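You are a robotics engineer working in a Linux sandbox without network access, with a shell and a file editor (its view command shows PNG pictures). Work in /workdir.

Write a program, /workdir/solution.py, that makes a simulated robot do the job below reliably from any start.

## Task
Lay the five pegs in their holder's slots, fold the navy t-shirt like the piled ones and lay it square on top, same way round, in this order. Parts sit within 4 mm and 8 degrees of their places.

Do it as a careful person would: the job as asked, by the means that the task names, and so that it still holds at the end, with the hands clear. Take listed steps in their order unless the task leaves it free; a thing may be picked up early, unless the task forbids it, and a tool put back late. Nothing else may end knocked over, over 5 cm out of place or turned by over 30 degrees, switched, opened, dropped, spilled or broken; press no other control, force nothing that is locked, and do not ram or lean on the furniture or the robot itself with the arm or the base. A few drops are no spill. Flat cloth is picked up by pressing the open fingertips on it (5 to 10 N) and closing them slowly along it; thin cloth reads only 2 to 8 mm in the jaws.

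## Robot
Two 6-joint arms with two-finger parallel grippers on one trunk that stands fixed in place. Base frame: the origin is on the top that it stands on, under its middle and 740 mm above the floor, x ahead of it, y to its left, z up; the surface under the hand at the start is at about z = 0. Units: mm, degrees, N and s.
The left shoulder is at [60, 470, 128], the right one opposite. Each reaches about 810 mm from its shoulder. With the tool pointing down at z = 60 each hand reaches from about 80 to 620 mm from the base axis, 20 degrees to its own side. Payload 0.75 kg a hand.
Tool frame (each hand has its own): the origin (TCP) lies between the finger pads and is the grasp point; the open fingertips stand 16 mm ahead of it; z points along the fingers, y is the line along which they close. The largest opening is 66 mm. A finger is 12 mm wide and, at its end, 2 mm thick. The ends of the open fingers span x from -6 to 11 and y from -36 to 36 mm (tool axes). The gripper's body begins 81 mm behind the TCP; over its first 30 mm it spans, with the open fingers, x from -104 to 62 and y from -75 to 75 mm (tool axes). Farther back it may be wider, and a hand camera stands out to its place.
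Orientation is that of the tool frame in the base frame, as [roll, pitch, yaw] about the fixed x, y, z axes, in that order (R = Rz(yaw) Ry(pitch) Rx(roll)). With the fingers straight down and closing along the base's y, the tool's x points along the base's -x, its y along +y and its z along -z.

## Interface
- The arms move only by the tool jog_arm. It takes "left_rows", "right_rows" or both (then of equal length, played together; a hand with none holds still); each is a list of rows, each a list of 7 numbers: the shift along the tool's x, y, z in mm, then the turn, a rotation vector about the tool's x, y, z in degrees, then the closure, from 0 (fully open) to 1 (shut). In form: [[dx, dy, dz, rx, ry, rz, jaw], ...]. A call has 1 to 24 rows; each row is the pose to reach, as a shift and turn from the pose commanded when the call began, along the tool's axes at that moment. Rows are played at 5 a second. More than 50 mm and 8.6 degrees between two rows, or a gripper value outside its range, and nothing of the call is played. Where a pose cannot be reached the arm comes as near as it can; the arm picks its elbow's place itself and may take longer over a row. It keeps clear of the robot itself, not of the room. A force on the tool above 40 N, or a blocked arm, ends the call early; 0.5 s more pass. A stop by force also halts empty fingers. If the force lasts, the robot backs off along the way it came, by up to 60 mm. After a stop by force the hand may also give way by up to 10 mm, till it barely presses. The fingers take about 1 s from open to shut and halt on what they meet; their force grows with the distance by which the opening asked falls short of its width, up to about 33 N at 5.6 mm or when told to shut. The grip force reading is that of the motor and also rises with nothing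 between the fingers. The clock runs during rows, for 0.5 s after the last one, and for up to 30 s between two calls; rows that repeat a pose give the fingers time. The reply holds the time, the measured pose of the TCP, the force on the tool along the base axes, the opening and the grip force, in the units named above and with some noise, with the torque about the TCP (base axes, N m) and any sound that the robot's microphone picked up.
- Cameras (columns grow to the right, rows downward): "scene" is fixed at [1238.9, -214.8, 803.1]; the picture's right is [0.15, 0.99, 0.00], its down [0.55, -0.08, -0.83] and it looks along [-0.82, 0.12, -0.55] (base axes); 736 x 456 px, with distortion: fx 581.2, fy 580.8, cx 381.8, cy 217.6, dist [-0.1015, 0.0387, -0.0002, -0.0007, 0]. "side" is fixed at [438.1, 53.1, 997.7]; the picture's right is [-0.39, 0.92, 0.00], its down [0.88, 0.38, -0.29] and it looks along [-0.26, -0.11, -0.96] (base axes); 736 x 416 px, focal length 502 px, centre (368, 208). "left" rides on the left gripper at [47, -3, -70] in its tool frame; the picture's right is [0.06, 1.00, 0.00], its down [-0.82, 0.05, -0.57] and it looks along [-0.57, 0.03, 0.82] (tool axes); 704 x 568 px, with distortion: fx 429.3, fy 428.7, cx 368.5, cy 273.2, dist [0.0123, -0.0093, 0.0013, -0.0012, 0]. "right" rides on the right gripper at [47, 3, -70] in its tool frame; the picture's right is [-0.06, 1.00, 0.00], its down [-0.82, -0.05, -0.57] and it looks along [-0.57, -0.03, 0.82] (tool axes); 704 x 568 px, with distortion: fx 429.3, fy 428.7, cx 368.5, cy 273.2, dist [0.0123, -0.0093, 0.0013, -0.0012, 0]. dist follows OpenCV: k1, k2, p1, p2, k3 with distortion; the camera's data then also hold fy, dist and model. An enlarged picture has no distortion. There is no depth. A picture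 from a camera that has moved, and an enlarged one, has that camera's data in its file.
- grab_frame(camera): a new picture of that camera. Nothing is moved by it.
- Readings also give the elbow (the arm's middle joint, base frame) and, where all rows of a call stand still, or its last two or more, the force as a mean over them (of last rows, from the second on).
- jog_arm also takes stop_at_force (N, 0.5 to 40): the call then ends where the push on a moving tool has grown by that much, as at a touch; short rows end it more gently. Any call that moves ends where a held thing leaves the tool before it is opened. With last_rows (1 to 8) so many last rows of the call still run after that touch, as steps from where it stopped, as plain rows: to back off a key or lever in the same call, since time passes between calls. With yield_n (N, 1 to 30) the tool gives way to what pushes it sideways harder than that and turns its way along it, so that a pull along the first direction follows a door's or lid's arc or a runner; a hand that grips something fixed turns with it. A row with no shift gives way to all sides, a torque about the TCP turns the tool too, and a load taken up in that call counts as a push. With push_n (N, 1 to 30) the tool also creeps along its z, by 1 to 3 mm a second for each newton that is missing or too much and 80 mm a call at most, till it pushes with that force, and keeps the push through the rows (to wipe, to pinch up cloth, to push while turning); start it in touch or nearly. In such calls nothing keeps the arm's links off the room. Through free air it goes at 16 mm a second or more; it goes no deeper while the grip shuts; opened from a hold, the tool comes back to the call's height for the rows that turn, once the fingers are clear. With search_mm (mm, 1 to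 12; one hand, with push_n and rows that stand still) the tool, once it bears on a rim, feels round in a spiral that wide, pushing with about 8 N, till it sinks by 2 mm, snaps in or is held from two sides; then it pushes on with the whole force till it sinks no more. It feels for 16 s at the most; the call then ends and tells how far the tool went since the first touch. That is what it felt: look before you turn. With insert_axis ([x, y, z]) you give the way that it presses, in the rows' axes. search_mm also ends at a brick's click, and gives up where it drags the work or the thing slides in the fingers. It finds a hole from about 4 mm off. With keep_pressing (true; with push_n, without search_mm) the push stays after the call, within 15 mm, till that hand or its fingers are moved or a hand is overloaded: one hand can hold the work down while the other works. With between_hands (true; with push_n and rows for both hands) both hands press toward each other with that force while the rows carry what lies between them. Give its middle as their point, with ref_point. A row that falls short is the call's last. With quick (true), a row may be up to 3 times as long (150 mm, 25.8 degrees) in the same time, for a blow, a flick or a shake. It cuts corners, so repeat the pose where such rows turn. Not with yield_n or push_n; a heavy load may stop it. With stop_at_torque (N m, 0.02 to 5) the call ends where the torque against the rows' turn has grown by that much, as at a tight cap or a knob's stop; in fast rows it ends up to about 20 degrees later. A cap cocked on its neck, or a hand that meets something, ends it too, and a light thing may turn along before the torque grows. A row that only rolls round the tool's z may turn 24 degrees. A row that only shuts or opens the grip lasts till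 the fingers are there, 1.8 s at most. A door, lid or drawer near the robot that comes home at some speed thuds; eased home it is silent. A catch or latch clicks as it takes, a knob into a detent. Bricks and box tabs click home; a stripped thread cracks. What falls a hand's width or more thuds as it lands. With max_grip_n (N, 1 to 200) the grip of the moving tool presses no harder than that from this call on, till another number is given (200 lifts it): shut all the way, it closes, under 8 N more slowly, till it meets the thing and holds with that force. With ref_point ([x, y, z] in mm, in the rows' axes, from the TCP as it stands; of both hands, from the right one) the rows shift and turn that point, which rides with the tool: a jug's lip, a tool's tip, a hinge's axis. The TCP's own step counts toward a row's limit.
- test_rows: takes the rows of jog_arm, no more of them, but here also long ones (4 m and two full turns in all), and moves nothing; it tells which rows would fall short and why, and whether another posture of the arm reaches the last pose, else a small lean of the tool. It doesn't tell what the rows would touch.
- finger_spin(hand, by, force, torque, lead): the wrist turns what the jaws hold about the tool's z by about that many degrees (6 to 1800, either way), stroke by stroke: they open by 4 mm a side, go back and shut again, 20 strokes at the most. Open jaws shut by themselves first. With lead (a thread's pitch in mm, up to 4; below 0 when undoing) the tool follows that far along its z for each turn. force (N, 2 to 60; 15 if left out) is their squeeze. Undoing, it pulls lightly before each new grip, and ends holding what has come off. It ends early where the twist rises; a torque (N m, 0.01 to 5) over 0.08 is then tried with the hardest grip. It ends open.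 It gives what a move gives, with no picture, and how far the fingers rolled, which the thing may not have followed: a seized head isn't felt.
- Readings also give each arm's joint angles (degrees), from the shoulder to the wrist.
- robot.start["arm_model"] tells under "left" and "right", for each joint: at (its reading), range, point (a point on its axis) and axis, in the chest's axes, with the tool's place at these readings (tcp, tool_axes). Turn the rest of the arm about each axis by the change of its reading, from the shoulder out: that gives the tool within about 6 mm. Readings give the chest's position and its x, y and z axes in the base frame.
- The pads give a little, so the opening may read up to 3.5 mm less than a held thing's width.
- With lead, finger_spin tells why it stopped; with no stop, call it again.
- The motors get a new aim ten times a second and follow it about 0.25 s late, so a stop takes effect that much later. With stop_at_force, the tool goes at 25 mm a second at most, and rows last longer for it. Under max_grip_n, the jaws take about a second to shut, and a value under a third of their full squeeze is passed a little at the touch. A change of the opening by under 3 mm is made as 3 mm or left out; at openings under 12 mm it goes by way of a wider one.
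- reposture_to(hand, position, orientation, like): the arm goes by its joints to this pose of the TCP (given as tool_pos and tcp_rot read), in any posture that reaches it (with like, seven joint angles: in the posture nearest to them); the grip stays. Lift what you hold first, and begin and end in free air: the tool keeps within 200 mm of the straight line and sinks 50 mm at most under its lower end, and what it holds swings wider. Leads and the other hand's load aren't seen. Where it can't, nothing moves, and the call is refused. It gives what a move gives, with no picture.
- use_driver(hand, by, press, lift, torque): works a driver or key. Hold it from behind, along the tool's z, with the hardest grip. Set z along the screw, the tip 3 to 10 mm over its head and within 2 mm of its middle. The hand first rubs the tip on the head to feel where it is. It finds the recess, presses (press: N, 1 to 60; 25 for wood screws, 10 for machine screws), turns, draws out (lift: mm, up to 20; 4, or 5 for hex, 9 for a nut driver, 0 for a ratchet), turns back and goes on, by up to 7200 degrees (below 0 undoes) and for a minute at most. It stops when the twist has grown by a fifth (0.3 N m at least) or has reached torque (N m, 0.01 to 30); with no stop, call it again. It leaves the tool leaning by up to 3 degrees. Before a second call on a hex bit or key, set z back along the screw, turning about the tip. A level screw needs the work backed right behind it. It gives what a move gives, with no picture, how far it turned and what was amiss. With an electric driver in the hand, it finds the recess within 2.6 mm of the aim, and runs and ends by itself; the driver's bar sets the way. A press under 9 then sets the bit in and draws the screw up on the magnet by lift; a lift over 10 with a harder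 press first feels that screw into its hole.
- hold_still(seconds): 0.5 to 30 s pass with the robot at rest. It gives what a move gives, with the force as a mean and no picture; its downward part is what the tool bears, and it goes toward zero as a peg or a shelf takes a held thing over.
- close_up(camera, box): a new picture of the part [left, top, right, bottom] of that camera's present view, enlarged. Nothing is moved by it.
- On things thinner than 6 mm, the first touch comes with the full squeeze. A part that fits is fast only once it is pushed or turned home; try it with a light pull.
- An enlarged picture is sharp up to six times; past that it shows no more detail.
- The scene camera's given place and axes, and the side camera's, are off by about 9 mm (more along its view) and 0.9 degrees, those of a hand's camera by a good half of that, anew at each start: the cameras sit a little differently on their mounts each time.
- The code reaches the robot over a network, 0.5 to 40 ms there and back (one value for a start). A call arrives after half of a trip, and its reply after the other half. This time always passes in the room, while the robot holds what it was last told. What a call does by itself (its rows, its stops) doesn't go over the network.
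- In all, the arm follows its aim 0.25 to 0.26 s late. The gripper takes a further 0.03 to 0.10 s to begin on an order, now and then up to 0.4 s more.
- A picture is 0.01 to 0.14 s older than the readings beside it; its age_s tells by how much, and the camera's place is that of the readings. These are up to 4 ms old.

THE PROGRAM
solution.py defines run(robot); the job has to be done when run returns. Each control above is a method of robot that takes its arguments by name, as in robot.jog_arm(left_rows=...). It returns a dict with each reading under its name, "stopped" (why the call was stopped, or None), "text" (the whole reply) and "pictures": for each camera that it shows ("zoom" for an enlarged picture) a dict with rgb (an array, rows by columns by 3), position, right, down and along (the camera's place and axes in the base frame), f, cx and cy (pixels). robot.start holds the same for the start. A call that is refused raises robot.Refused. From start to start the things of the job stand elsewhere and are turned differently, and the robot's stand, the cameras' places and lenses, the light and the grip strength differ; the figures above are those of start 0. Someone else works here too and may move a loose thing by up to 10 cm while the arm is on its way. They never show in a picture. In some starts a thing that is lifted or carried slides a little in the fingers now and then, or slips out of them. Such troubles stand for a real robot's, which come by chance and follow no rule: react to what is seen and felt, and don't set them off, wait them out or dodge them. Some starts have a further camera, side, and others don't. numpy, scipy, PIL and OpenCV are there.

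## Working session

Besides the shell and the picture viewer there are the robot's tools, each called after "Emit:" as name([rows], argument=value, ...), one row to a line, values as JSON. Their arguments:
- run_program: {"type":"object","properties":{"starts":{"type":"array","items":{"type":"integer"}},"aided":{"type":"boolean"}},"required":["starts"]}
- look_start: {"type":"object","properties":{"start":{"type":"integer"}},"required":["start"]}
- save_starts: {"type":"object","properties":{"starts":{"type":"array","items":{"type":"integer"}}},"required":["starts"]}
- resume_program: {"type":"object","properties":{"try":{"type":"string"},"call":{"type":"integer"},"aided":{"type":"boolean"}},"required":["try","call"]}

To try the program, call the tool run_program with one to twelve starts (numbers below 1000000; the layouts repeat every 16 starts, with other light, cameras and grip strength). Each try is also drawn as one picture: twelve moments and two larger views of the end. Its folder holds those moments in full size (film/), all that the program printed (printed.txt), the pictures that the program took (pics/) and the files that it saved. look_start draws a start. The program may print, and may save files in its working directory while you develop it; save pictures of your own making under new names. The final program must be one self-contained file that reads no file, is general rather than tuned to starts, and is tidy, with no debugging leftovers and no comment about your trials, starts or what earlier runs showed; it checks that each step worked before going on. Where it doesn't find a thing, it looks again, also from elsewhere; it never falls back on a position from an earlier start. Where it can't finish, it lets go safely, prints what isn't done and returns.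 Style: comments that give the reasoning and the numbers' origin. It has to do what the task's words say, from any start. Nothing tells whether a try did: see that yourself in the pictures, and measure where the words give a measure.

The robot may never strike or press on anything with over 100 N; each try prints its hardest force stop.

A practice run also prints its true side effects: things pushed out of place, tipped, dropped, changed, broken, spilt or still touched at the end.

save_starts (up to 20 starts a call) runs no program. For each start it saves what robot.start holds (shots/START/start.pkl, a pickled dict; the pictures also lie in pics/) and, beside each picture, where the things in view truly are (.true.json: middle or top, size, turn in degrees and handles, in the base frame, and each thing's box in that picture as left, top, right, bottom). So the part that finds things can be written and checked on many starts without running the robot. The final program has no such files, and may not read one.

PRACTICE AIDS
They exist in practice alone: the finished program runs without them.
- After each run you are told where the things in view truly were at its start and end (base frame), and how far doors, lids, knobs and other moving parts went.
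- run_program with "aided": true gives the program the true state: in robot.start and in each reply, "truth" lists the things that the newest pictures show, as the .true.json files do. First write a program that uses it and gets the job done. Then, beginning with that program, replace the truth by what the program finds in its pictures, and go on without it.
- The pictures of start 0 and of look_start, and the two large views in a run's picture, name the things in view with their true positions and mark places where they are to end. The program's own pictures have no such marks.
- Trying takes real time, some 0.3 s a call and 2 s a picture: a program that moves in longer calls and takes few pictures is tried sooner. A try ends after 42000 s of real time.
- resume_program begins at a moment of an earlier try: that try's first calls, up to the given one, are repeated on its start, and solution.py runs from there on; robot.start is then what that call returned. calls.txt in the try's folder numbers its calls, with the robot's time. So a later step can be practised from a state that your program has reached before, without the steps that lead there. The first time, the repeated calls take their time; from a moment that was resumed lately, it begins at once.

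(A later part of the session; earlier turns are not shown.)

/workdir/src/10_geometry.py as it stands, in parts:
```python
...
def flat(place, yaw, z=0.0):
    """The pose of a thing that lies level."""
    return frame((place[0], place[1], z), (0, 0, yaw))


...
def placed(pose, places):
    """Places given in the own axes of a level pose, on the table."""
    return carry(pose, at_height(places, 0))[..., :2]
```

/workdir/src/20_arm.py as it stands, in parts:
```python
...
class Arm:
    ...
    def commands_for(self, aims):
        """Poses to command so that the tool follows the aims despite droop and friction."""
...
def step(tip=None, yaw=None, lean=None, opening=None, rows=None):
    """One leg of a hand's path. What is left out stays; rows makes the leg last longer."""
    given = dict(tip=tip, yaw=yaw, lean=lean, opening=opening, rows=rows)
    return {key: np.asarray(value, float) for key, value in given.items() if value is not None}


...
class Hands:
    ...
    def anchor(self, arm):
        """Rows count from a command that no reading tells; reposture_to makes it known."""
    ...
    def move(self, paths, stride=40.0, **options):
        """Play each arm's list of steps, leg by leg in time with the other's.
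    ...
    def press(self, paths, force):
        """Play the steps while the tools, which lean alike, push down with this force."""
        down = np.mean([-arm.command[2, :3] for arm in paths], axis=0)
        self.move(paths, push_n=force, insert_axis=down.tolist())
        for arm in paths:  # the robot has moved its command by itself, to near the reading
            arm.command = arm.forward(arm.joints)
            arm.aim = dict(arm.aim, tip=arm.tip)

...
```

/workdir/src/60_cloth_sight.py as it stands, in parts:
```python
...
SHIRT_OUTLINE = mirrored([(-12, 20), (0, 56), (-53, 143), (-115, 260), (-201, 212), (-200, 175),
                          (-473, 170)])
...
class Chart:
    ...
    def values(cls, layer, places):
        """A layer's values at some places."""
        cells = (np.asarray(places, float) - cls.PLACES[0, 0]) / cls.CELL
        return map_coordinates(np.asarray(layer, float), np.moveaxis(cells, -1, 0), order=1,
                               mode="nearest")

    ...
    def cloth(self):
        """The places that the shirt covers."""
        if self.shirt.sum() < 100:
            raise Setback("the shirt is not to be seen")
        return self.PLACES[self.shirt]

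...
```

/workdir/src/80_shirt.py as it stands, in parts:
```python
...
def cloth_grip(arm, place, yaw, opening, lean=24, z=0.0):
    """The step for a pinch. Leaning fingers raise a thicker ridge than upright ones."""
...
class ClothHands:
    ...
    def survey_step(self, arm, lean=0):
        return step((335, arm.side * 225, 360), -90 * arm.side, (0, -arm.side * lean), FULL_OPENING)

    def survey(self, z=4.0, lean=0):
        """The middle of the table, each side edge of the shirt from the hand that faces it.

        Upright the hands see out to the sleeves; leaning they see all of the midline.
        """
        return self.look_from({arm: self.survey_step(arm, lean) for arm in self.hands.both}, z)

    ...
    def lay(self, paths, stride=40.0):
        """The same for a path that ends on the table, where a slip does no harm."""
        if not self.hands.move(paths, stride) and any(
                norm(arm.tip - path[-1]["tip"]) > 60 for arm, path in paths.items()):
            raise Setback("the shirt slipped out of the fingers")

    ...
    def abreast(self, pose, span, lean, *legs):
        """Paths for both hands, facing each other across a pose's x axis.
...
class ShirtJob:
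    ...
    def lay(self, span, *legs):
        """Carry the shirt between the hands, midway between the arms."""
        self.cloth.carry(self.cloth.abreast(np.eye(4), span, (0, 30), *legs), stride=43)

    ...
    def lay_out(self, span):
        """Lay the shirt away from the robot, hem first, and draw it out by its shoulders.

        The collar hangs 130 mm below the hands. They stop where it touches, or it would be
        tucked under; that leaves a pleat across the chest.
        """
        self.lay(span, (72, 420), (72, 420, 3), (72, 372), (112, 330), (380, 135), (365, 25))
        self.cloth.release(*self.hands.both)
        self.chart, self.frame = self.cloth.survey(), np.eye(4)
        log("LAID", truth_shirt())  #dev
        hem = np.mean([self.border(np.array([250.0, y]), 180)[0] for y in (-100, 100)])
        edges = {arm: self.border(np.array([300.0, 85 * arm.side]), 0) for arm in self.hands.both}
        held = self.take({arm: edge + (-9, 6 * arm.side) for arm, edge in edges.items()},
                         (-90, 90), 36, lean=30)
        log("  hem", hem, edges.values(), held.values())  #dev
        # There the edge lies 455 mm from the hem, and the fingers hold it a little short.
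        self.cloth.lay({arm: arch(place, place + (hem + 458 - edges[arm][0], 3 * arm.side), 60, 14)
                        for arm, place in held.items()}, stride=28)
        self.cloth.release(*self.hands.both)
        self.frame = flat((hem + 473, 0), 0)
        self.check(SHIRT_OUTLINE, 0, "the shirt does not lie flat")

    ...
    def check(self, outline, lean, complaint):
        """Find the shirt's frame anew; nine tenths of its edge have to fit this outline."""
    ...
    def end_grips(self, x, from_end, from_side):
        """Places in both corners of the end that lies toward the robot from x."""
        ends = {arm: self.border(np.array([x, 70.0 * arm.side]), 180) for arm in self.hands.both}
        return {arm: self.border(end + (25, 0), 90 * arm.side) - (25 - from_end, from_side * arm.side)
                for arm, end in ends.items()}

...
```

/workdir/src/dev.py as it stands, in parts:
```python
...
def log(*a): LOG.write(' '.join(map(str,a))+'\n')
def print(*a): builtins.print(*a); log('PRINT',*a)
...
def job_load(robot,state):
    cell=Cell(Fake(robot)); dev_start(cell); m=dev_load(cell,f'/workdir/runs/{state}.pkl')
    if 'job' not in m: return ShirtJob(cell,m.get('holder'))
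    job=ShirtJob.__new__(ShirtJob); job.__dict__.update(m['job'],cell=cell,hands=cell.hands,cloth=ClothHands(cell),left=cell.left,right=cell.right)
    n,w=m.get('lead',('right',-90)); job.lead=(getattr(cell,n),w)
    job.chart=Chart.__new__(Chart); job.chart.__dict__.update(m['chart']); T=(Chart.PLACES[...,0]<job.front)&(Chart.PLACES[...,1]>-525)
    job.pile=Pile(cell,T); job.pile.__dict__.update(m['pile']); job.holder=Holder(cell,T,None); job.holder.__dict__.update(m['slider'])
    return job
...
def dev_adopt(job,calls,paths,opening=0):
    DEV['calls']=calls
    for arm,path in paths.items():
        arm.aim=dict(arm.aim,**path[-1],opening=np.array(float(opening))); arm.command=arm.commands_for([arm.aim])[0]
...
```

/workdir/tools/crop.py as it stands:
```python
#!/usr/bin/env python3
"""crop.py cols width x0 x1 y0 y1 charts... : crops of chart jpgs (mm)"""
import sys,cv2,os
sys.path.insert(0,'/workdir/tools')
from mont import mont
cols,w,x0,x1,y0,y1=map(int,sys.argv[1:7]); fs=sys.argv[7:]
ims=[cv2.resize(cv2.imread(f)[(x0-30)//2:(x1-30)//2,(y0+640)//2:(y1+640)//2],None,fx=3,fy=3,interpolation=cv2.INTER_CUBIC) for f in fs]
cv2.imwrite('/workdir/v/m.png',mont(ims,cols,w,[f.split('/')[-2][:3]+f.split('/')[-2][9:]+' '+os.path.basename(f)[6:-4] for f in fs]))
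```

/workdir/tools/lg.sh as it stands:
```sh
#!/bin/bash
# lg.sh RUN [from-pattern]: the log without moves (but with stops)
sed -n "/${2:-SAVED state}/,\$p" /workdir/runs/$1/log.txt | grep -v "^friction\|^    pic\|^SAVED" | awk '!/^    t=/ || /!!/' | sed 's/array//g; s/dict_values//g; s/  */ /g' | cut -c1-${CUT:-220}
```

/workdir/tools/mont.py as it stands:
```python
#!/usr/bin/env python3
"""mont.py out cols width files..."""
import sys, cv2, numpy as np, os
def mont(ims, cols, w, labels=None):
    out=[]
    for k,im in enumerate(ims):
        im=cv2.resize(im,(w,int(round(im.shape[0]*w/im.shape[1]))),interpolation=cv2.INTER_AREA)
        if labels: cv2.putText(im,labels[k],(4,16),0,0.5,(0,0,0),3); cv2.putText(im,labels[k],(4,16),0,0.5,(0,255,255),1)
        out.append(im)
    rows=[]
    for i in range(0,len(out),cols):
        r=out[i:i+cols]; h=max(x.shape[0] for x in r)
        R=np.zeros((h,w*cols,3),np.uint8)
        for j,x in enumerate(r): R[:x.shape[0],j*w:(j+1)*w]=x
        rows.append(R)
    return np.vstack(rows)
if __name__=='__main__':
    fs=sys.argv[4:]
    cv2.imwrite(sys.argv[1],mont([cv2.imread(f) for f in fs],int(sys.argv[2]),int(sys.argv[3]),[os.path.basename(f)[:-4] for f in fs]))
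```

```bash
cd /workdir && CUT=200 tools/lg.sh 057_start15 | head -120
```

```text
table 574.0 -524.0
 slide holder [ 255.2 -198.8] 99.1 158 TRUE (255,-194,98)
 stroke 2 [ 281.8 -364.7] 99
 slide holder [ 286.6 -369.8] 99.3 -13 TRUE (286,-368,99)
 pile [319.5 618.7] 31.1 [1.2 3. 6.1]
==== DONE room t 296.9 w 337
 corner right [298. 115.2] [301. 119.2] TRUE [[358, 283, 6], [327, 239, 2], [295, 300, 1], [288, 120, 7]] [257, 231, 2] 0.21 top 80.0
 pinch [('right', 1.8, ([300.2, 154.5, 16. ]), ([0.2, 6.5]), 24)]
 corner left [330. -10.] [274.2 -11.5] TRUE [[304, -288, 2], [326, -24, 2], [259, -19, 12], [325, -353, 323]] [301, -271, 72] 0.24 top 337.0
 pinch [('left', 5.4, ([284.7, -30.8, 5.5]), ([ 2.7, -4.8]), 24)]
 chord 451.186037774403
 span 470.86090020261105 ([35.213217378339124, 21.92588241904982])
HANG 324 [ 33.7 194.3] TRUE [[251, -123, 57], [259, 195, 70], [250, 238, 416], [247, -256, 413]] [226, -2, 307] 0.16 top 438.0
 corner left [210. 165.] [210.3 193.7] TRUE [[205, -137, 2], [207, 200, 4], [490, 250, 13], [477, -255, 40]] [429, -1, 6] 0.66 top 57.0
 pinch [('left', 3.2, ([240.6, 186. , 4.3]), ([ 4.6, -2. ]), 24)]
 span 461.5563971444146 ([35.213217378339124, 31.23038547724631])
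HANG 247 [67.6 85.1] TRUE [[228, 54, 153], [248, 245, 403], [251, 130, 84], [246, -253, 412]] [286, -122, 188] 0.18 top 432.0
HANG 255 [57.6 0.9] TRUE [[226, 54, 153], [248, 245, 403], [255, 130, 84], [247, -253, 412]] [292, -121, 189] 0.19 top 431.0
HANG 261 [53.3 86.3] TRUE [[226, 54, 153], [248, 245, 403], [260, 130, 84], [246, -253, 412]] [292, -122, 189] 0.19 top 431.0
 loose end 480.5925925925926 108.37037037037037 TRUE [[317, 66, 2], [169, 261, 33], [486, 130, 4], [168, -264, 38]] [395, -135, 3] 0.61 top 61.0
 corner left [460. 120.] [482.7 133.8] TRUE [[317, 66, 2], [163, 267, 2], [486, 130, 4], [168, -265, 37]] [395, -135, 3] 0.61 top 54.0
 pinch [('left', 4.0, ([462.1, 124.9, 5.2]), ([ 4.1, -1.1]), 24)]
 span 470.40663823862263 ([35.213217378339124, 22.380144383038242])
HANG 308 [ 31.2 -97.2] TRUE [[240, -120, 52], [238, 202, 67], [256, 247, 407], [247, -257, 412]] [284, -6, 306] 0.17 top 433.0
 corner right [ 210. -165.] [ 200.5 -111.8] TRUE [[200, -117, 7], [194, 197, 4], [486, 247, 36], [459, -258, 14]] [526, -9, 2] 0.66 top 62.0
 pinch [('right', 5.4, ([ 233.5, -102.7, 5.3]), ([7.5, 5.3]), 24)]
 span 471.38956052962914 ([34.2302950873326, 22.380144383038242])
HANG 207 [ 63.7 -124. ] TRUE [[247, -250, 414], [237, -47, 191], [257, 249, 407], [260, -128, 78]] [261, 137, 181] 0.15 top 440.0
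HANG 235 [ 59.8 -115.8] TRUE [[246, -250, 414], [227, -48, 191], [256, 248, 407], [262, -129, 77]] [268, 136, 181] 0.15 top 440.0
HANG 241 [ 51.4 -95.3] TRUE [[246, -250, 414], [229, -48, 191], [256, 248, 407], [268, -129, 77]] [269, 137, 181] 0.15 top 440.0
 loose end 480.53333333333336 -122.66666666666667 TRUE [[164, -266, 41], [321, -44, 2], [177, 262, 37], [486, -126, 8]] [385, 140, 2] 0.64 top 68.0
 corner right [ 460. -120.] [ 481.6 -134.7] TRUE [[135, -266, 2], [321, -43, 2], [176, 262, 36], [485, -127, 8]] [385, 140, 2] 0.68 top 62.0
 pinch [('right', 3.6, ([ 458.1, -124.5, 6.1]), ([2.1, 3.5]), 24)]
 span 479.93210725610476 ([25.687748360856986, 22.380144383038242])
HANG 324 [ 69.5 -69.8] TRUE [[227, -163, 65], [241, 170, 71], [257, 251, 406], [258, -251, 413]] [287, 1, 301] 0.17 top 434.0
LAID TRUE [[100, -172, 2], [101, 164, 2], [377, 254, 1], [379, -257, 5]] [405, 6, 2] 0.68 top 40.0
 pinch [('left', 2.2, ([425.8, 90.5, 7.1]), ([ 4.8, -0.5]), 30), ('right', 2.5, ([426.2, -87.5, 7.9]), ([5.2, 3.5]), 30)]
 hem 96.0 ([([430., 85.]), ([430., -85.])]) ([([425.8, 90.5]), ([426.2, -87.5])])
CHECK [608.3 0.8] 1.7 [ 4.9 15.2 24.7 36.4] TRUE [[159, -191, 4], [133, 156, 9], [486, 247, 1], [478, -244, 3]] [567, 3, 1] 0.87 top 31.0
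PRINT Shirt: the shirt does not lie flat
==== DONE bad t 475.9 w 2989
 slide holder [ 286.7 -370. ] 99.3 -13 TRUE (286,-368,99)
==== DONE room t 482.7 w 2994
 corner right [ 472. -246.8] [ 471. -246.7] TRUE [[159, -191, 4], [133, 156, 9], [486, 247, 1], [478, -244, 3]] [567, 3, 1] 0.87 top 31.0
 pinch [('right', 4.0, ([ 469.5, -220.6, 4.9]), ([7.5, 1.4]), 24)]
 corner left [330. -10.] [361.2 -57.2] TRUE [[348, -280, 3], [272, -130, 2], [387, -63, 1], [321, -352, 313]] [356, -307, 83] 0.22 top 345.0
 pinch [('left', 5.0, ([366.7, -78.4, 7.4]), ([ 4.7, -4.4]), 24)]
 chord 413.8499634679462
 span 480.025606389146 ([26.109805795820648, 21.864587815033385])
HANG 77 [ 127.6 -111.2] TRUE [[235, -153, 107], [230, 179, 115], [254, 245, 408], [256, -260, 408]] [269, 6, 303] 0.15 top 435.0
 loose end 424.62068965517244 -83.65517241379311 TRUE [[426, -164, 4], [423, 178, 5], [176, 258, 39], [179, -272, 40]] [250, 4, 6] 0.57 top 73.0
 corner right [ 460. -120.] [ 393.6 -158.7] TRUE [[395, -163, 5], [448, 181, 5], [175, 259, 37], [162, -188, 13]] [256, 37, 6] 0.63 top 64.0
 corner right [ 393.6 -158.7] [ 393.6 -158.7] TRUE [[395, -163, 5], [448, 181, 5], [175, 260, 37], [162, -188, 13]] [256, 37, 6] 0.63 top 64.0
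 pinch [('right', 5.0, ([ 379. , -134.4, 7.1]), ([7. , 3.6]), 24)]
 span 477.7059426513663 ([28.42946953360035, 21.864587815033385])
HANG 0 [177.7 -8. ] TRUE [[250, -268, 428], [268, -9, 202], [257, 245, 407], [222, -106, 89]] [168, 96, 263] 0.19 top 434.0
 loose end 414.6 -84.0 TRUE [[171, -281, 57], [341, -11, 38], [176, 259, 38], [420, -79, 5]] [246, 108, 2] 0.36 top 65.0
PRINT Shirt: the shirt hangs rolled up
==== DONE bad t 564.6 w 3905
 slide holder [ 286.4 -370.1] 99.3 -13 TRUE (286,-368,99)
==== DONE room t 571.5 w 3910
 corner left [418.7 -85. ] [420.6 -90.3] TRUE [[173, -260, 11], [342, -11, 38], [148, 262, 24], [420, -79, 5]] [247, 108, 2] 0.43 top 41.0
 pinch [('left', 4.3, ([398.3, -94.9, 8.2]), ([ 4.3, -2.9]), 24)]
 corner right [330. 10.] [282.7 1.5] TRUE [[323, 279, 2], [274, -1, 8], [256, 103, 1], [334, 335, 320]] [320, 332, 65] 0.24 top 348.0
 pinch [('right', 3.6, ([292.3, 28.8, 6. ]), ([2.3, 4.8]), 24)]
 chord 448.4295295623906
 span 476.2589022236503 ([22.74789735438143, 28.99320042196829])
HANG 76 [121.2 20.8] TRUE [[267, -47, 190], [240, -257, 406], [224, -116, 86], [258, 238, 412]] [241, 148, 180] 0.16 top 440.0
 loose end 456.6363636363636 -108.45454545454545 TRUE [[366, -41, 14], [161, -269, 35], [460, -116, 3], [180, 251, 43]] [367, 149, 2] 0.6 top 70.0
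 corner right [ 460. -120.] [ 454.3 -125.5] TRUE [[366, -37, 13], [138, -257, 10], [457, -117, 3], [177, 251, 41]] [369, 151, 2] 0.62 top 69.0
 pinch [('right', 3.2, ([ 437.1, -112.6, 6.7]), ([5.1, 3.4]), 24)]
 span 483.70209448163644 ([22.74789735438143, 21.550008163982106])
HANG 303 [ 69.7 158. ] TRUE [[240, 178, 61], [234, -164, 70], [250, -258, 416], [256, 239, 413]] [258, 15, 324] 0.13 top 440.0
 corner left [210. 165.] [195.5 174.9] TRUE [[195, 185, 2], [186, -159, 7], [479, -258, 43], [471, 261, 24]] [504, 7, 2] 0.69 top 63.0
 pinch [('left', 4.7, ([226.4, 164.7, 4.3]), ([ 4.4, -1.3]), 24)]
 span 473.8112076211875 ([32.63878421483037, 21.550008163982106])
HANG 171 [ 93.6 105.9] TRUE [[243, 253, 408], [219, 41, 161], [249, -253, 415], [246, 132, 77]] [242, -134, 179] 0.17 top 436.0
HANG 218 [ 69.7 127.5] TRUE [[242, 253, 408], [219, 42, 161], [250, -253, 415], [261, 132, 76]] [248, -134, 179] 0.18 top 436.0
HANG 229 [ 63.6 129.1] TRUE [[242, 253, 408], [221, 42, 160], [250, -253, 414], [265, 133, 76]] [251, -133, 178] 0.18 top 435.0
 loose end 476.4166666666667 116.08333333333333 TRUE [[162, 268, 40], [310, 39, 1], [171, -269, 43], [483, 125, 8]] [378, -137, 2] 0.6 top 64.0
 corner left [460. 120.] [478.5 130.3] TRUE [[164, 280, 9], [310, 39, 1], [170, -269, 42], [483, 125, 8]] [378, -137, 2] 0.62 top 63.0
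 pinch [('left', 4.7, ([457.9, 124.3, 5.1]), ([ 3.9, -1.7]), 24)]
 span 484.97721756049407 ([21.47277427552384, 21.550008163982106])
HANG 329 [ 59.4 -89.3] TRUE [[239, 183, 61], [235, -159, 62], [250, -259, 416], [261, 253, 411]] [269, -5, 299] 0.15 top 438.0
LAID TRUE [[80, 184, 2], [79, -151, 5], [372, -260, 3], [382, 263, 1]] [402, -10, 2] 0.72 top 36.0
 pinch [('left', 5.0, ([421.7, 88.8, 7. ]), ([ 4.7, -2.2]), 30), ('right', 4.0, ([434. , -87.2, 5.7]), ([5. , 3.8]), 30)]
 hem 84.0 ([([426., 85.]), ([438., -85.])]) ([([421.7, 88.8]), ([434. , -87.2])])
CHECK [601. -5.3] -3.6 [ 2.6 7.1 22.9 41.5] TRUE [[137, 204, 2], [116, -141, 11], [473, -250, 1], [504, 260, 6]] [538, -11, 2] 0.91 top 29.0
PRINT Shirt: the shirt does not lie flat
==== DONE bad t 729.0 w 6180
 slide holder [ 286.9 -370.1] 99.3 -13 TRUE (286,-368,99)
==== DONE room t 735.8 w 6185
 corner right [ 464.8 -250.8] [ 466.7 -254.7] TRUE [[137, 204, 2], [116, -141, 11], [473, -250, 1], [504, 260, 6]] [538, -11, 2] 0.91 top 29.0
 pinch [('right', 4.0, ([ 463.1, -224.6, 5.7]), ([7.1, 3.4]), 24)]
 corner left [330. -10.] [300.7 -15.3] TRUE [[305, -6, 5], [327, -291, 1], [322, -348, 319], [393, -41, 5]] [356, -300, 85] 0.24 top 349.0
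 pinch [('left', 4.0, ([291.7, -38.5, 5.2]), ([ 5.7, -4.5]), 24)]
 chord 443.58693906987315
 span 472.78139120505165 ([30.302856911051123, 24.915751883897215])
HANG 203 [ 65.4 105.8] TRUE [[264, 255, 410], [241, 44, 179], [252, -251, 411], [257, 114, 63]] [247, -149, 179] 0.18 top 437.0
HANG 221 [ 45.4 116.2] TRUE [[264, 255, 410], [242, 44, 179], [252, -252, 411], [268, 114, 62]] [253, -149, 179] 0.18 top 437.0
HANG 221 [ 35.6 116.5] TRUE [[264, 255, 410], [245, 44, 179], [252, -252, 411], [273, 114, 63]] [255, -149, 179] 0.18 top 437.0
 loose end 478.4848484848485 69.51515151515152 TRUE [[183, 271, 41], [341, 44, 2], [174, -266, 40], [482, 112, 1]] [386, -155, 2] 0.64 top 66.0
 corner left [460. 120.] [478.9 115.5] TRUE [[160, 280, 2], [340, 44, 2], [173, -266, 39], [483, 112, 1]] [386, -155, 2] 0.66 top 65.0
 pinch [('left', 4.3, ([460.9, 104.6, 4.7]), ([ 4.9, -1.4]), 24)]
 span 476.61839419658656 ([30.302856911051123, 21.07874889236232])
HANG 329 [ 83.8 103.3] TRUE [[236, 190, 79], [236, -154, 73], [251, -253, 412], [255, 257, 405]] [279, 0, 300] 0.14 top 438.0
 corner right [ 210. -165.] [ 199.4 -154.6] TRUE [[198, 190, 4], [196, -158, 10], [476, -255, 5], [484, 259, 31]] [525, -3, 2] 0.69 top 59.0
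 pinch [('right', 4.0, ([ 229.7, -145.1, 6.4]), ([5.7, 4.9]), 24)]
 span 475.10832228972333 ([31.81292881791438, 21.07874889236232])
HANG 197 [ 85.2 -90. ] TRUE [[221, -22, 171], [238, -238, 400], [249, -118, 79], [255, 257, 405]] [257, 143, 182] 0.16 top 434.0
HANG 214 [ 73.5 -85.4] TRUE [[219, -21, 170], [237, -238, 399], [257, -117, 79], [254, 257, 406]] [262, 143, 183] 0.16 top 434.0
HANG 219 [ 67.8 -86.2] TRUE [[221, -21, 170], [237, -238, 399], [260, -117, 79], [253, 257, 405]] [262, 144, 183] 0.16 top 434.0
 loose end 474.3333333333333 -120.0 TRUE [[319, -31, 2], [159, -252, 28], [478, -120, 6], [174, 271, 33]] [389, 146, 2] 0.65 top 63.0
 corner right [ 460. -120.] [ 474.9 -127.9] TRUE [[319, -30, 2], [148, -239, 2], [477, -120, 6], [174, 271, 32]] [389, 146, 2] 0.67 top 60.0
 pinch [('right', 5.4, ([ 456.5, -121.1, 6.5]), ([6.5, 2.9]), 24)]
 span 485.0 ([19.58251903994462, 21.07874889236232])
HANG 334 [ 63.5 -137.1] TRUE [[238, 184, 77], [245, -159, 67], [257, -246, 409], [255, 261, 405]] [282, 4, 305] 0.16 top 434.0
LAID TRUE [[100, 189, 5], [93, -156, 2], [372, -249, 1], [372, 261, 1]] [427, 2, 2] 0.7 top 33.0
 pinch [('left', 2.2, ([438.6, 91.2, 5.3]), ([5.6, 0.2]), 30), ('right', 3.2, ([437.1, -87.9, 7.7]), ([8.1, 3.1]), 30)]
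 hem 100.0 ([([442., 85.]), ([438., -85.])]) ([([438.6, 91.2]), ([437.1, -87.9])])
```

```bash
cd /workdir && grep -n "^ *25[0-6]\b" runs/057_start14/calls.txt | cut -c1-200; grep -n "#25[0-5] " runs/057_start14/log.txt | cut -c1-200; ls runs/057_start14/*.pkl; cat tools/build.py; cp -r src src_bak_057
python3 tools/crop.py 4 470 30 680 -330 330 runs/057_start14/chart_259_15.jpg runs/057_start14/chart_269_16.jpg runs/057_start14/chart_351_30.jpg runs/057_start14/chart_361_31.jpg runs/057_start15/chart_284_21.jpg runs/057_start15/chart_294_22.jpg runs/057_start15/chart_527_64.jpg runs/057_start15/chart_537_65.jpg
```

```text
250:250 386.9 s jog_arm
251:251 390.0 s jog_arm
252:252 390.9 s jog_arm
253:253 391.0 s grab_frame
254:254 396.2 s jog_arm
255:255 398.1 s jog_arm
256:256 400.7 s jog_arm
373:    t=386.9 w=2462 #250 n=2 l tip=[172.3 248.2  83.5] miss=[ 2.2 -1.8 -2.3] F=[ 0.6 -0.5 -2.4] w=4.3
374:    t=386.9 w=2462 #250 n=2 r tip=[ 444.  -134.9   47. ] miss=[-0.4 -1.   1.2] F=[-0.4  0.  -1.9] w=4.3
375:    t=390.0 w=2518 #251 n=13 l tip=[250.  241.3 417.6] miss=[ 0.  -1.2 -2.4] F=[ 2.  -1.9  1.9] w=4.3
376:    t=390.0 w=2518 #251 n=13 r tip=[ 249.5 -241.9  423.8] miss=[-0.5  0.6  3.8] F=[1.8 0.4 2.6] w=4.3
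377:    t=390.9 w=2535 #252 n=2 l tip=[250.  241.3 417.6] miss=[ 0.  -1.2 -2.4] F=[ 2.  -0.1 -0.8] w=4.3
378:    t=390.9 w=2535 #252 n=2 r tip=[ 249.  -242.1  422.2] miss=[-1.   0.4  2.2] F=[2.3 1.4 3.1] w=4.3
381:    t=396.2 w=2618 #254 n=23 l tip=[368.7 242.4  20.6] miss=[ 3.7 -0.1 -4.4] F=[0.  1.2 1.1] w=4.3
382:    t=396.2 w=2618 #254 n=23 r tip=[ 360.6 -240.6   27.3] miss=[-4.4  1.9  2.3] F=[1.1 0.2 2.1] w=4.3
383:    t=398.1 w=2640 #255 n=6 l tip=[367.8 241.9  93. ] miss=[ 2.8 -0.6 -2. ] F=[-0.3  0.4 -2.3] w=43.9
384:    t=398.1 w=2640 #255 n=6 r tip=[ 363.  -241.4   99.5] miss=[-2.   1.1  4.5] F=[-1.1  0.7 -2. ] w=44.2
runs/057_start14/bad1.pkl
runs/057_start14/fetch1.pkl
runs/057_start14/half1.pkl
runs/057_start14/room.pkl
runs/057_start14/room1.pkl
runs/057_start14/sides1.pkl
runs/057_start14/spread1.pkl
runs/057_start14/stack1.pkl
runs/057_start14/state.pkl
#!/usr/bin/env python3
"""build.py [final | extra files...]: joins src/NN_*.py into solution.py"""
import sys, glob, re
parts=[open(f).read() for f in sorted(glob.glob('/workdir/src/[0-9]*.py'))]
if sys.argv[1:]==['final']:
    text=''.join(l for l in ''.join(parts).splitlines(True) if not l.rstrip().endswith('#dev'))
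else:
    text=''.join(parts)+'\n\n'+open('/workdir/src/dev.py').read()+''.join(open(f).read() for f in sys.argv[1:])
compile(text,'solution.py','exec'); open('/workdir/solution.py','w').write(text); print(len(text.splitlines()),'lines')
```

View /workdir/v/m.png

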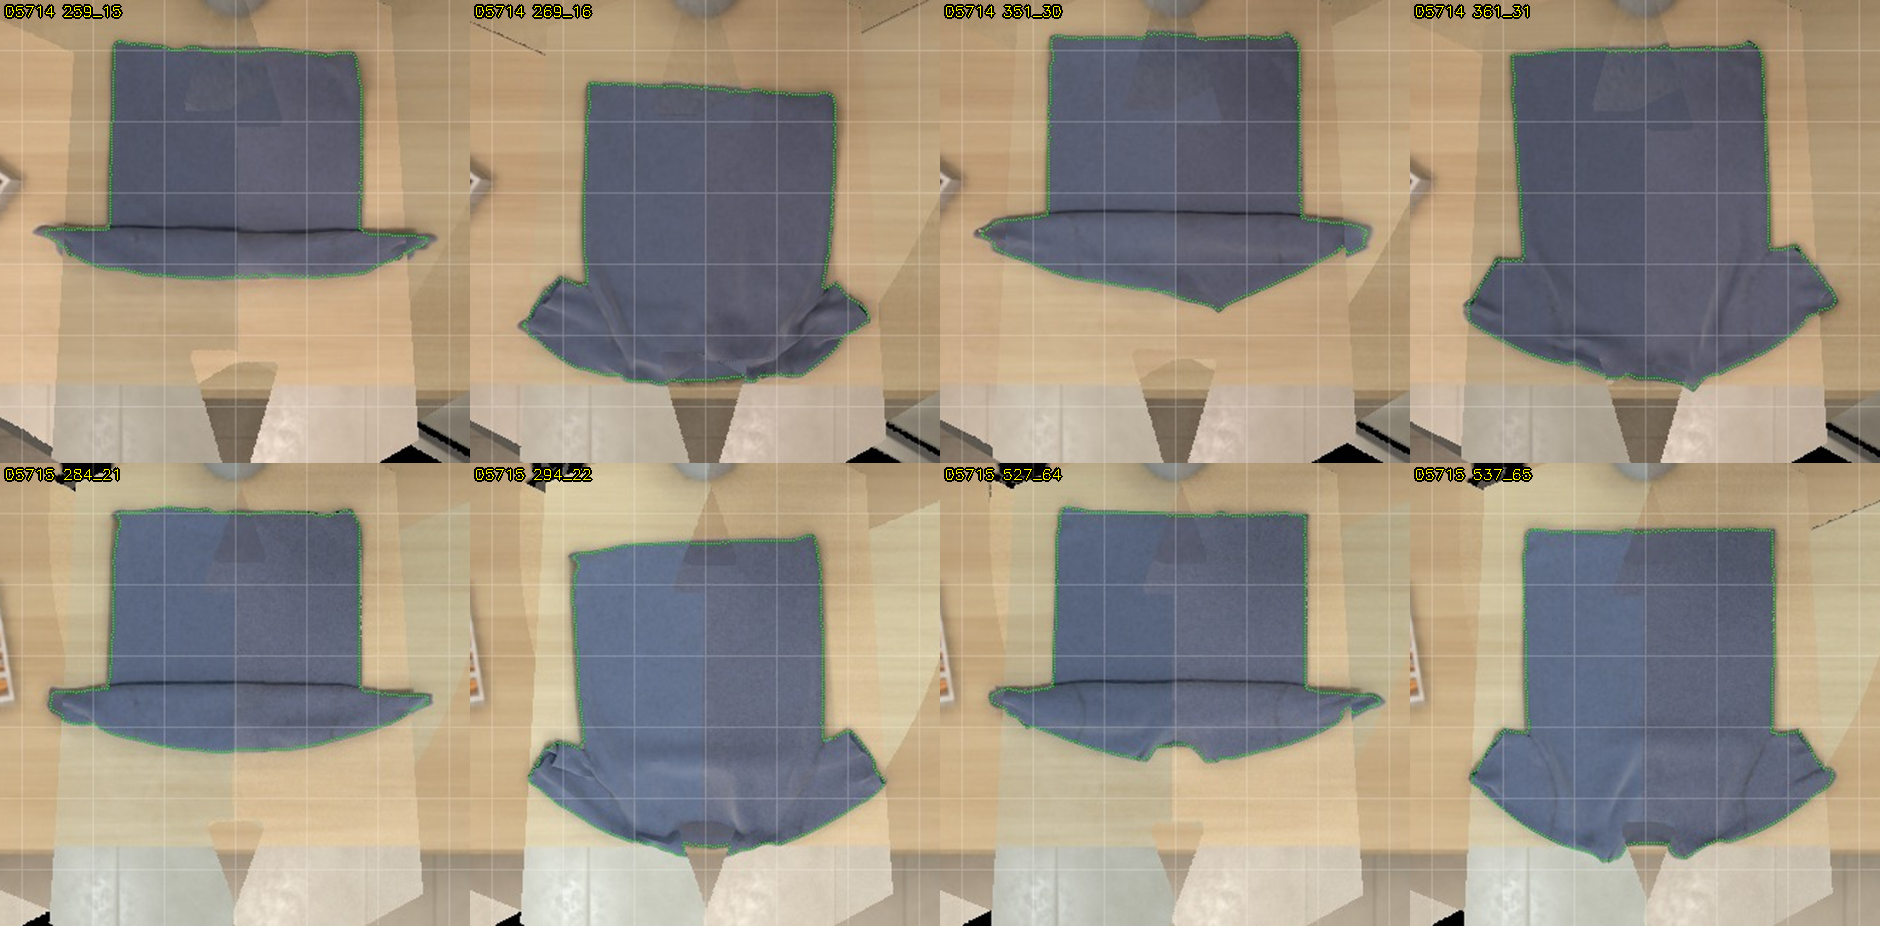

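```bash
cd /workdir
python3 - <<'E'
import re
p='src/80_shirt.py'; s=open(p).read()
s=s.replace("""        self.lay(span, (72, 420), (72, 420, 3), (72, 372), (112, 330), (380, 135), (365, 25))
""","""        self.lay(span, (72, 420), (72, 420, 3), (72, 372), (112, 330), *DEV.get('legs', ()))
""")
open(p,'w').write(s)
E
cat > exp/r.py <<'E'
def run(robot):
    try:
        job=job_load(robot,'057_start14/room')
        dev_adopt(job,253,job.cloth.abreast(np.eye(4),485,(0,30),(250,420)))
        DEV['legs']=((385,140),(385,140,2),(355,100),(305,50),(290,22))
        job.lay_out(485)
    except Setback as e: print(e)
E
python3 tools/build.py exp/r.py && python3 tools/lint.py
```

```text
2366 lines
```

Emit:
resume_program(try="057_start14", call=253, aided=true)

```text
start 14: the program ran to its end; ended at 427 s after 22 calls; force stops 0; side effects: none; picture: runs/058_start14/film.png
truly, at the start (base frame, mm): peg holder middle [409.0, -296.0, 8.0], turned 41.0 degrees; line peg middle [334.0, -144.0, 8.0], turned 43.0 degrees; line peg middle [476.0, 42.0, 8.0], turned 49.0 degrees; line peg middle [393.0, 4.0, 8.0], turned 77.0 degrees; line peg middle [170.0, -98.0, 8.0], turned -110.0 degrees; line peg middle [241.0, 104.0, 8.0], turned 72.0 degrees; navy t-shirt middle [292.0, 248.0, 26.0], its own corners (two of the hem, then the upper outer ends) [[340.0, 283.0, 6.0], [325.0, 231.0, 2.0], [274.0, 278.0, 1.0], [327.0, 106.0, 7.0]], the middle of its top edge [262.0, 201.0, 2.0], 20% lying open
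truly, at the end (base frame, mm): peg holder middle [326.0, -387.0, 8.0], turned 55.0 degrees; line peg middle [353.0, -405.0, 14.0], turned 56.0 degrees; line peg middle [271.0, -347.0, 14.0], turned 53.0 degrees; line peg middle [326.0, -386.0, 14.0], turned 54.0 degrees; line peg middle [381.0, -425.0, 14.0], turned -125.0 degrees; line peg middle [300.0, -367.0, 14.0], turned 54.0 degrees; navy t-shirt middle [401.0, -1.0, 2.0], its own corners (two of the hem, then the upper outer ends) [[155.0, -182.0, 2.0], [147.0, 160.0, 8.0], [494.0, 245.0, 1.0], [516.0, -250.0, 1.0]], the middle of its top edge [585.0, 5.0, -43.0], 91% lying open
```

```bash
cd /workdir; ls runs | tail -3; cat runs/058_start14/log.txt | cut -c1-220; python3 tools/crop.py 2 800 30 680 -330 330 runs/058_start14/chart_*.jpg
```

```text
057_start14
057_start15
058_start14
    t=396.4 w=2335 #254 n=24 l tip=[356.7 242.6  95.9] miss=[ 1.7  0.1 -4.1] F=[ 4.1 -1.4  0.1] w=4.3
    t=396.4 w=2335 #254 n=24 r tip=[ 353.5 -238.8  109.7] miss=[-1.5  3.7  9.7] F=[ 5.   1.5 -0.1] w=4.3
    t=397.6 w=2359 #255 n=3 l tip=[291.  243.   18.2] miss=[ 1.   0.5 -3.8] F=[ 1.8 -0.5  1.8] w=4.3
    t=397.6 w=2359 #255 n=3 r tip=[ 288.7 -238.6   24.6] miss=[-1.3  3.9  2.6] F=[ 0.2 -1.4  1.3] w=4.3
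    t=399.6 w=2386 #256 n=6 l tip=[290.9 243.6  87.6] miss=[ 0.9  1.1 -4.4] F=[-0.2  1.5 -3.3] w=43.9
    t=399.6 w=2386 #256 n=6 r tip=[ 288.7 -238.4   99.5] miss=[-1.3  4.1  7.5] F=[-0.5  0.5 -2.2] w=44.2
    t=402.1 w=2388 #257 n=10 l tip=[331.2 225.5 359. ] miss=[-3.8  0.5 -1. ] F=[-3.2  4.  -5. ] w=66.0
    t=402.1 w=2388 #257 n=10 r tip=[ 330.4 -223.   366.4] miss=[-4.6  2.   6.4] F=[-3.8 -2.7 -5.1] w=66.0
    pic 258 left
    pic 259 right
    pic 260 scene
LAID TRUE [[106, -167, 2], [111, 170, 8], [305, 256, 1], [302, -259, 2]] [382, 3, 7] 0.58 top 35.0
    t=405.2 w=2399 #261 n=11 l tip=[376.4  91.4  15.8] miss=[-0.6  0.4 -0.2] F=[0.5 0.4 1.6] w=36.0
    t=405.2 w=2399 #261 n=11 r tip=[370.7 -88.3  27.2] miss=[-2.3  2.7 11.2] F=[-0.7  1.9  1.5] w=36.2
    t=405.9 w=2413 #262 n=1 l tip=[378.8  90.3   9.1] miss=[ 1.8 -0.7  2.1] F=[-0.5 -0.4  3.1] w=36.0
    t=405.9 w=2413 #262 n=1 r tip=[373.3 -90.2  16.8] miss=[0.3 0.8 9.8] F=[-0.6  0.4  1.3] w=36.2
    t=412.3 w=2550 #263 n=4 l tip=[381.4  86.8   7.5] miss=[ 4.4 -4.2  0.5] F=[-0.8 -1.1  7.7] w=13.4
    t=412.3 w=2550 #263 n=4 r tip=[377.2 -81.8   9.1] miss=[4.2 9.2 2.1] F=[-1.3 -0.7  8.7] w=16.3
    t=413.2 w=2573 #264 n=2 l tip=[381.8  88.2   7.2] miss=[ 0.4  1.4 -0.4] F=[-2.6  1.2  2.2] w=0.0
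    t=413.2 w=2573 #264 n=2 r tip=[378.1 -82.3  12.4] miss=[ 0.9 -0.4  3.2] F=[-0.6  0.2  1.1] w=2.6
  pinch [('left', 0.0, array([381.8,  88.2,   7.2]), array([ 4.8, -2.8]), 30), ('right', 2.6, array([378.1, -82.3,  12.4]), array([5.1, 8.7]), 30)]
    t=414.4 w=2596 #265 n=3 l tip=[381.9  88.2   9.1] miss=[ 0.4  1.4 -4.5] F=[ 0.9 -1.1 -3.2] w=42.0
    t=415.5 w=2622 #266 n=3 l tip=[377.8  92.6  15.4] miss=[ 0.8  1.6 -0.6] F=[-0.1 -0.8  1.8] w=42.0
    t=416.3 w=2639 #267 n=1 l tip=[378.6  91.1   9.2] miss=[1.6 0.1 2.2] F=[-0.4  0.1  5.3] w=42.2
    t=418.4 w=2686 #268 n=5 l tip=[381.7  88.4   8.9] miss=[ 4.7 -2.6  1.9] F=[-0.1  0.4  7. ] w=16.3
    t=419.3 w=2706 #269 n=2 l tip=[382.3  87.7   9.6] miss=[ 0.6 -0.6  0.7] F=[-1.3  1.9  1.8] w=2.9
  pinch [('left', 2.9, array([382.3,  87.7,   9.6]), array([ 5.3, -3.3]), 30)]
  hem 115.0 dict_values([array([386.,  85.]), array([382., -85.])]) dict_values([array([382.3,  87.7]), array([378.4, -82. ])])
    t=422.0 w=2752 #270 n=10 l tip=[570.4  92.2  14.4] miss=[1.2 1.4 0.4] F=[-7.6  3.3  0.6] w=2.9
    t=422.0 w=2752 #270 n=10 r tip=[571.5 -87.6  14.9] miss=[ 2.1 -2.6  0.9] F=[-4.9 -2.8  0.2] w=2.6
    t=423.9 w=2778 #271 n=6 l tip=[569.1  93.7  71. ] miss=[ -0.1   3.  -13. ] F=[-1.   0.1 -2. ] w=43.4
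    t=423.9 w=2778 #271 n=6 r tip=[570.8 -87.3  88.2] miss=[ 1.3 -2.2  4.2] F=[-0.8 -1.4 -2.3] w=44.2
    t=427.1 w=2792 #272 n=13 l tip=[338.4 222.8 356. ] miss=[ 3.4 -2.2 -4. ] F=[ 2.8 -2.1  2.8] w=65.5
    t=427.1 w=2792 #272 n=13 r tip=[ 333.  -224.6  360.5] miss=[-2.   0.4  0.5] F=[-0.9 -1.4 -2.1] w=66.0
    pic 273 left
    pic 274 right
    pic 275 scene
CHECK [626.5   1. ] 1.2 [ 3.   8.1 14.5 48. ] TRUE [[155, -182, 2], [147, 160, 8], [494, 245, 1], [516, -250, 1]] [585, 5, -43] 0.91 top 22.0
```

View /workdir/v/m.png

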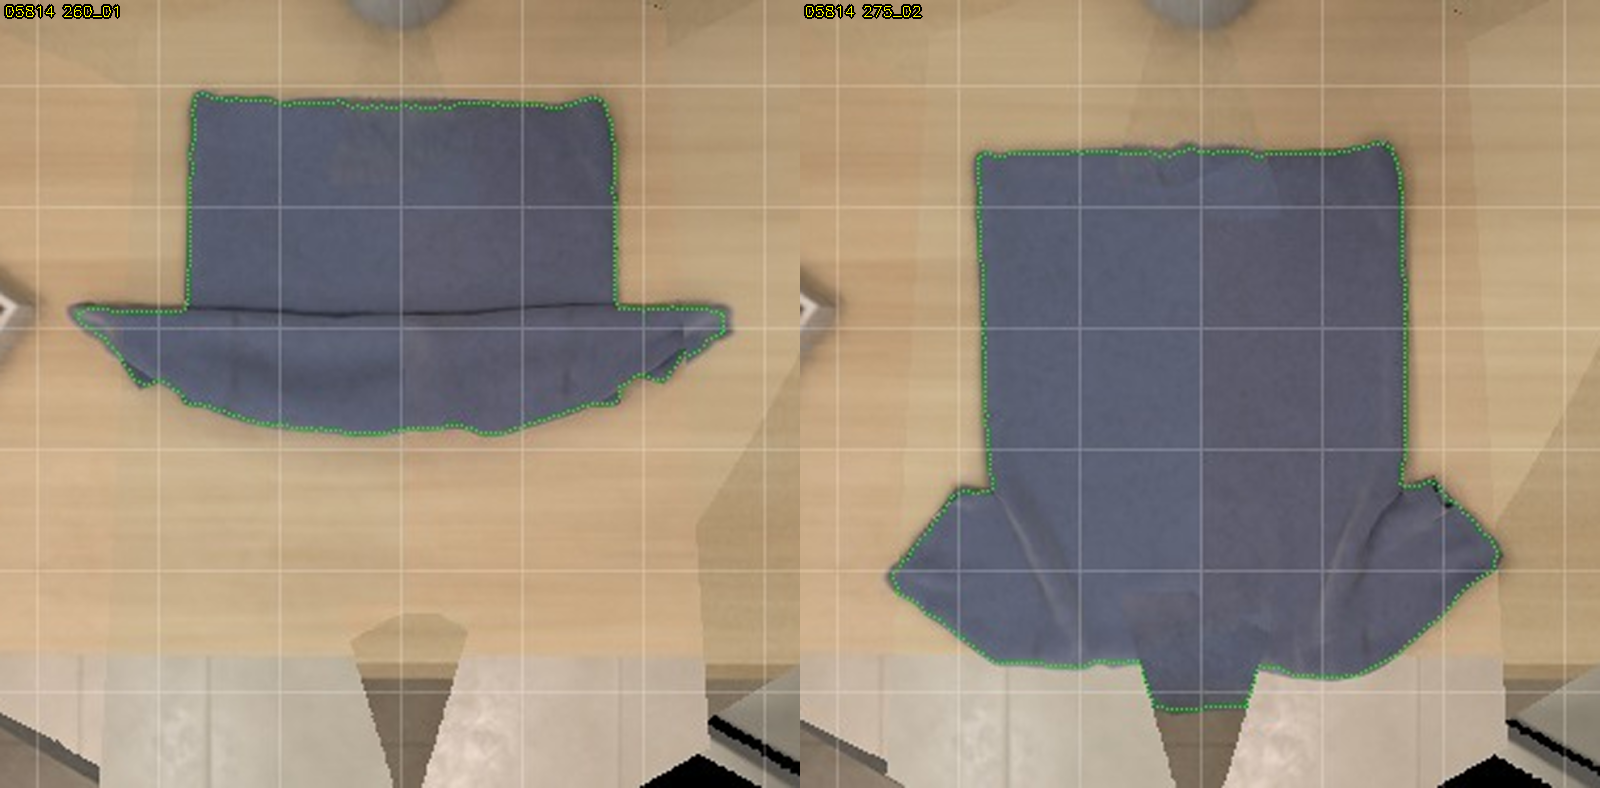

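```bash
cd /workdir
cat > exp/r.py <<'E'
def run(robot):
    try:
        job=job_load(robot,'057_start14/room')
        dev_adopt(job,275,{a:[job.cloth.survey_step(a)] for a in job.hands.both},66)
        job.chart=job.cloth.survey(); job.frame=flat((626.5,1),1.2)
        places=job.end_grips(-400,22,24)
        log(places.values())
        grips={a:cloth_grip(a,placed(job.frame,p),-90*a.side,16,20) for a,p in places.items()}
        up=lambda h:{a:dict(g,tip=g['tip']+(0,0,h)) for a,g in grips.items()}
        job.hands.move({a:[up(60)[a],up(16)[a]] for a in grips},stride=46)
        job.hands.move({a:[up(7)[a]] for a in grips})
        job.hands.press({a:[step(rows=3),step(up(7)[a]['tip']+(-68,4*a.side,0),rows=6)] for a in grips},5)
        job.hands.move({a:[step(a.tip+(0,0,70))] for a in grips})
        job.frame=flat((626.5-68,1),1.2)
        job.check(SHIRT_OUTLINE,0,'x')
    except Setback as e: print(e)
E
python3 tools/build.py exp/r.py && python3 tools/lint.py
```

```text
2375 lines
```

Emit:
resume_program(try="058_start14", call=275, aided=true)

```text
start 14: the program crashed; ended at 427 s after 0 calls; force stops 0; side effects: none; picture: runs/059_start14/film.png
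truly, at the start (base frame, mm): peg holder middle [409.0, -296.0, 8.0], turned 41.0 degrees; line peg middle [334.0, -144.0, 8.0], turned 43.0 degrees; line peg middle [476.0, 42.0, 8.0], turned 49.0 degrees; line peg middle [393.0, 4.0, 8.0], turned 77.0 degrees; line peg middle [170.0, -98.0, 8.0], turned -110.0 degrees; line peg middle [241.0, 104.0, 8.0], turned 72.0 degrees; navy t-shirt middle [292.0, 248.0, 26.0], its own corners (two of the hem, then the upper outer ends) [[340.0, 283.0, 6.0], [325.0, 231.0, 2.0], [274.0, 278.0, 1.0], [327.0, 106.0, 7.0]], the middle of its top edge [262.0, 201.0, 2.0], 20% lying open
truly, at the end (base frame, mm): peg holder middle [326.0, -387.0, 8.0], turned 55.0 degrees; line peg middle [353.0, -405.0, 14.0], turned 56.0 degrees; line peg middle [271.0, -347.0, 14.0], turned 53.0 degrees; line peg middle [326.0, -386.0, 14.0], turned 54.0 degrees; line peg middle [381.0, -425.0, 14.0], turned -125.0 degrees; line peg middle [300.0, -367.0, 14.0], turned 54.0 degrees; navy t-shirt middle [401.0, -1.0, 2.0], its own corners (two of the hem, then the upper outer ends) [[155.0, -182.0, 2.0], [147.0, 160.0, 8.0], [494.0, 245.0, 1.0], [516.0, -250.0, 1.0]], the middle of its top edge [585.0, 5.0, -43.0], 91% lying open
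Traceback (most recent call last):
  File "solution.py", line 2363, in run
    dev_adopt(job,275,{a:[job.cloth.survey_step(a)] for a in job.hands.both},66)
    ~~~~~~~~~^^^^^^^^^^^^^^^^^^^^^^^^^^^^^^^^^^^^^^^^^^^^^^^^^^^^^^^^^^^^^^^^^^^
  File "solution.py", line 2354, in dev_adopt
    arm.aim=dict(arm.aim,**path[-1],opening=np.array(float(opening))); arm.command=arm.commands_for([arm.aim])[0]
            ~~~~^^^^^^^^^^^^^^^^^^^^^^^^^^^^^^^^^^^^^^^^^^^^^^^^^^^^^
TypeError: dict() got multiple values for keyword argument 'opening'
```

```bash
cd /workdir && python3 - <<'E'
p='src/dev.py'; s=open(p).read()
s=s.replace("arm.aim=dict(arm.aim,**path[-1],opening=np.array(float(opening))); arm.command=arm.commands_for([arm.aim])[0]","arm.aim={**arm.aim,**path[-1],'opening':np.array(float(opening))}; arm.command=arm.commands_for([arm.aim])[0]\n        if opening>60: job.hands.anchor(arm)")
open(p,'w').write(s)
E
python3 tools/build.py exp/r.py && python3 tools/lint.py
```

```text
2376 lines
```

Emit:
resume_program(try="058_start14", call=275, aided=true)

```text
start 14: the program ran to its end; ended at 442 s after 16 calls; force stops 0; side effects: none; picture: runs/060_start14/film.png
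truly, at the start (base frame, mm): peg holder middle [409.0, -296.0, 8.0], turned 41.0 degrees; line peg middle [334.0, -144.0, 8.0], turned 43.0 degrees; line peg middle [476.0, 42.0, 8.0], turned 49.0 degrees; line peg middle [393.0, 4.0, 8.0], turned 77.0 degrees; line peg middle [170.0, -98.0, 8.0], turned -110.0 degrees; line peg middle [241.0, 104.0, 8.0], turned 72.0 degrees; navy t-shirt middle [292.0, 248.0, 26.0], its own corners (two of the hem, then the upper outer ends) [[340.0, 283.0, 6.0], [325.0, 231.0, 2.0], [274.0, 278.0, 1.0], [327.0, 106.0, 7.0]], the middle of its top edge [262.0, 201.0, 2.0], 20% lying open
truly, at the end (base frame, mm): peg holder middle [326.0, -387.0, 8.0], turned 55.0 degrees; line peg middle [353.0, -405.0, 14.0], turned 56.0 degrees; line peg middle [271.0, -347.0, 14.0], turned 53.0 degrees; line peg middle [326.0, -386.0, 14.0], turned 54.0 degrees; line peg middle [381.0, -425.0, 14.0], turned -125.0 degrees; line peg middle [300.0, -367.0, 14.0], turned 54.0 degrees; navy t-shirt middle [343.0, -2.0, 3.0], its own corners (two of the hem, then the upper outer ends) [[88.0, -183.0, 2.0], [84.0, 163.0, 3.0], [463.0, 256.0, 4.0], [472.0, -263.0, 1.0]], the middle of its top edge [563.0, 1.0, 2.0], 98% lying open
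```

```bash
cd /workdir; R=$(ls runs | tail -1); cat runs/$R/log.txt | cut -c1-220; python3 tools/crop.py 2 800 30 680 -330 330 runs/$R/chart_*.jpg
```

```text
    t=432.1 w=5 #280 n=4 l tip=[335.2 224.2 360. ] miss=[ 0.2 -0.8 -0. ] F=[0.5 0.6 0.3] w=65.5
    t=432.1 w=5 #280 n=4 r tip=[ 334.5 -226.6  362.8] miss=[-0.5 -1.6  2.8] F=[-0.6 -1.3 -2. ] w=66.0
    pic 281 left
    pic 282 right
    pic 283 scene
dict_values([array([-447.2,  148.4]), array([-452.1, -151.7])])
    t=435.1 w=11 #284 n=10 l tip=[176.6 141.6  17. ] miss=[0.3 1.6 1. ] F=[ 0.6 -0.3  2.4] w=16.3
    t=435.1 w=11 #284 n=10 r tip=[ 177.8 -161.4   14.8] miss=[ 0.2 -1.2 -1.2] F=[-0.8  0.1  1. ] w=15.6
    t=435.8 w=22 #285 n=1 l tip=[176.2 141.1   7.5] miss=[-0.1  1.1  0.5] F=[ 1.1 -1.8  3. ] w=16.3
    t=435.8 w=22 #285 n=1 r tip=[ 178.  -160.7    6.6] miss=[ 0.3 -0.6 -0.4] F=[ 0.  -0.2  5.7] w=15.6
    t=438.1 w=59 #286 n=9 l tip=[113.  138.4   5.5] miss=[ 4.7 -5.6 -1.5] F=[ 2.9 -3.4  6.3] w=16.1
    t=438.1 w=59 #286 n=9 r tip=[ 114.  -157.5    7.1] miss=[4.3 6.6 0.1] F=[3.  1.4 7.6] w=15.6
    t=439.3 w=76 #287 n=3 l tip=[109.6 139.3  74.2] miss=[-3.4  0.9 -1.3] F=[ 1.  -0.6 -2.1] w=16.3
    t=439.3 w=76 #287 n=3 r tip=[ 111.  -160.2   80.3] miss=[-3.  -2.6  3.1] F=[-0.4 -0.7 -1.8] w=15.6
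    t=442.0 w=78 #288 n=11 l tip=[331.7 222.8 359.2] miss=[-3.3 -2.2 -0.8] F=[-2.8  3.5 -5.2] w=65.8
    t=442.0 w=78 #288 n=11 r tip=[ 327.9 -224.1  362.4] miss=[-7.1  0.9  2.4] F=[-3.4 -2.5 -5.2] w=66.0
    pic 289 left
    pic 290 right
    pic 291 scene
CHECK [573.7  -2.4] 0.7 [ 4.   9.2 11.5 14.9] TRUE [[88, -183, 2], [84, 163, 3], [463, 256, 4], [472, -263, 1]] [563, 1, 2] 0.98 top 17.0
```

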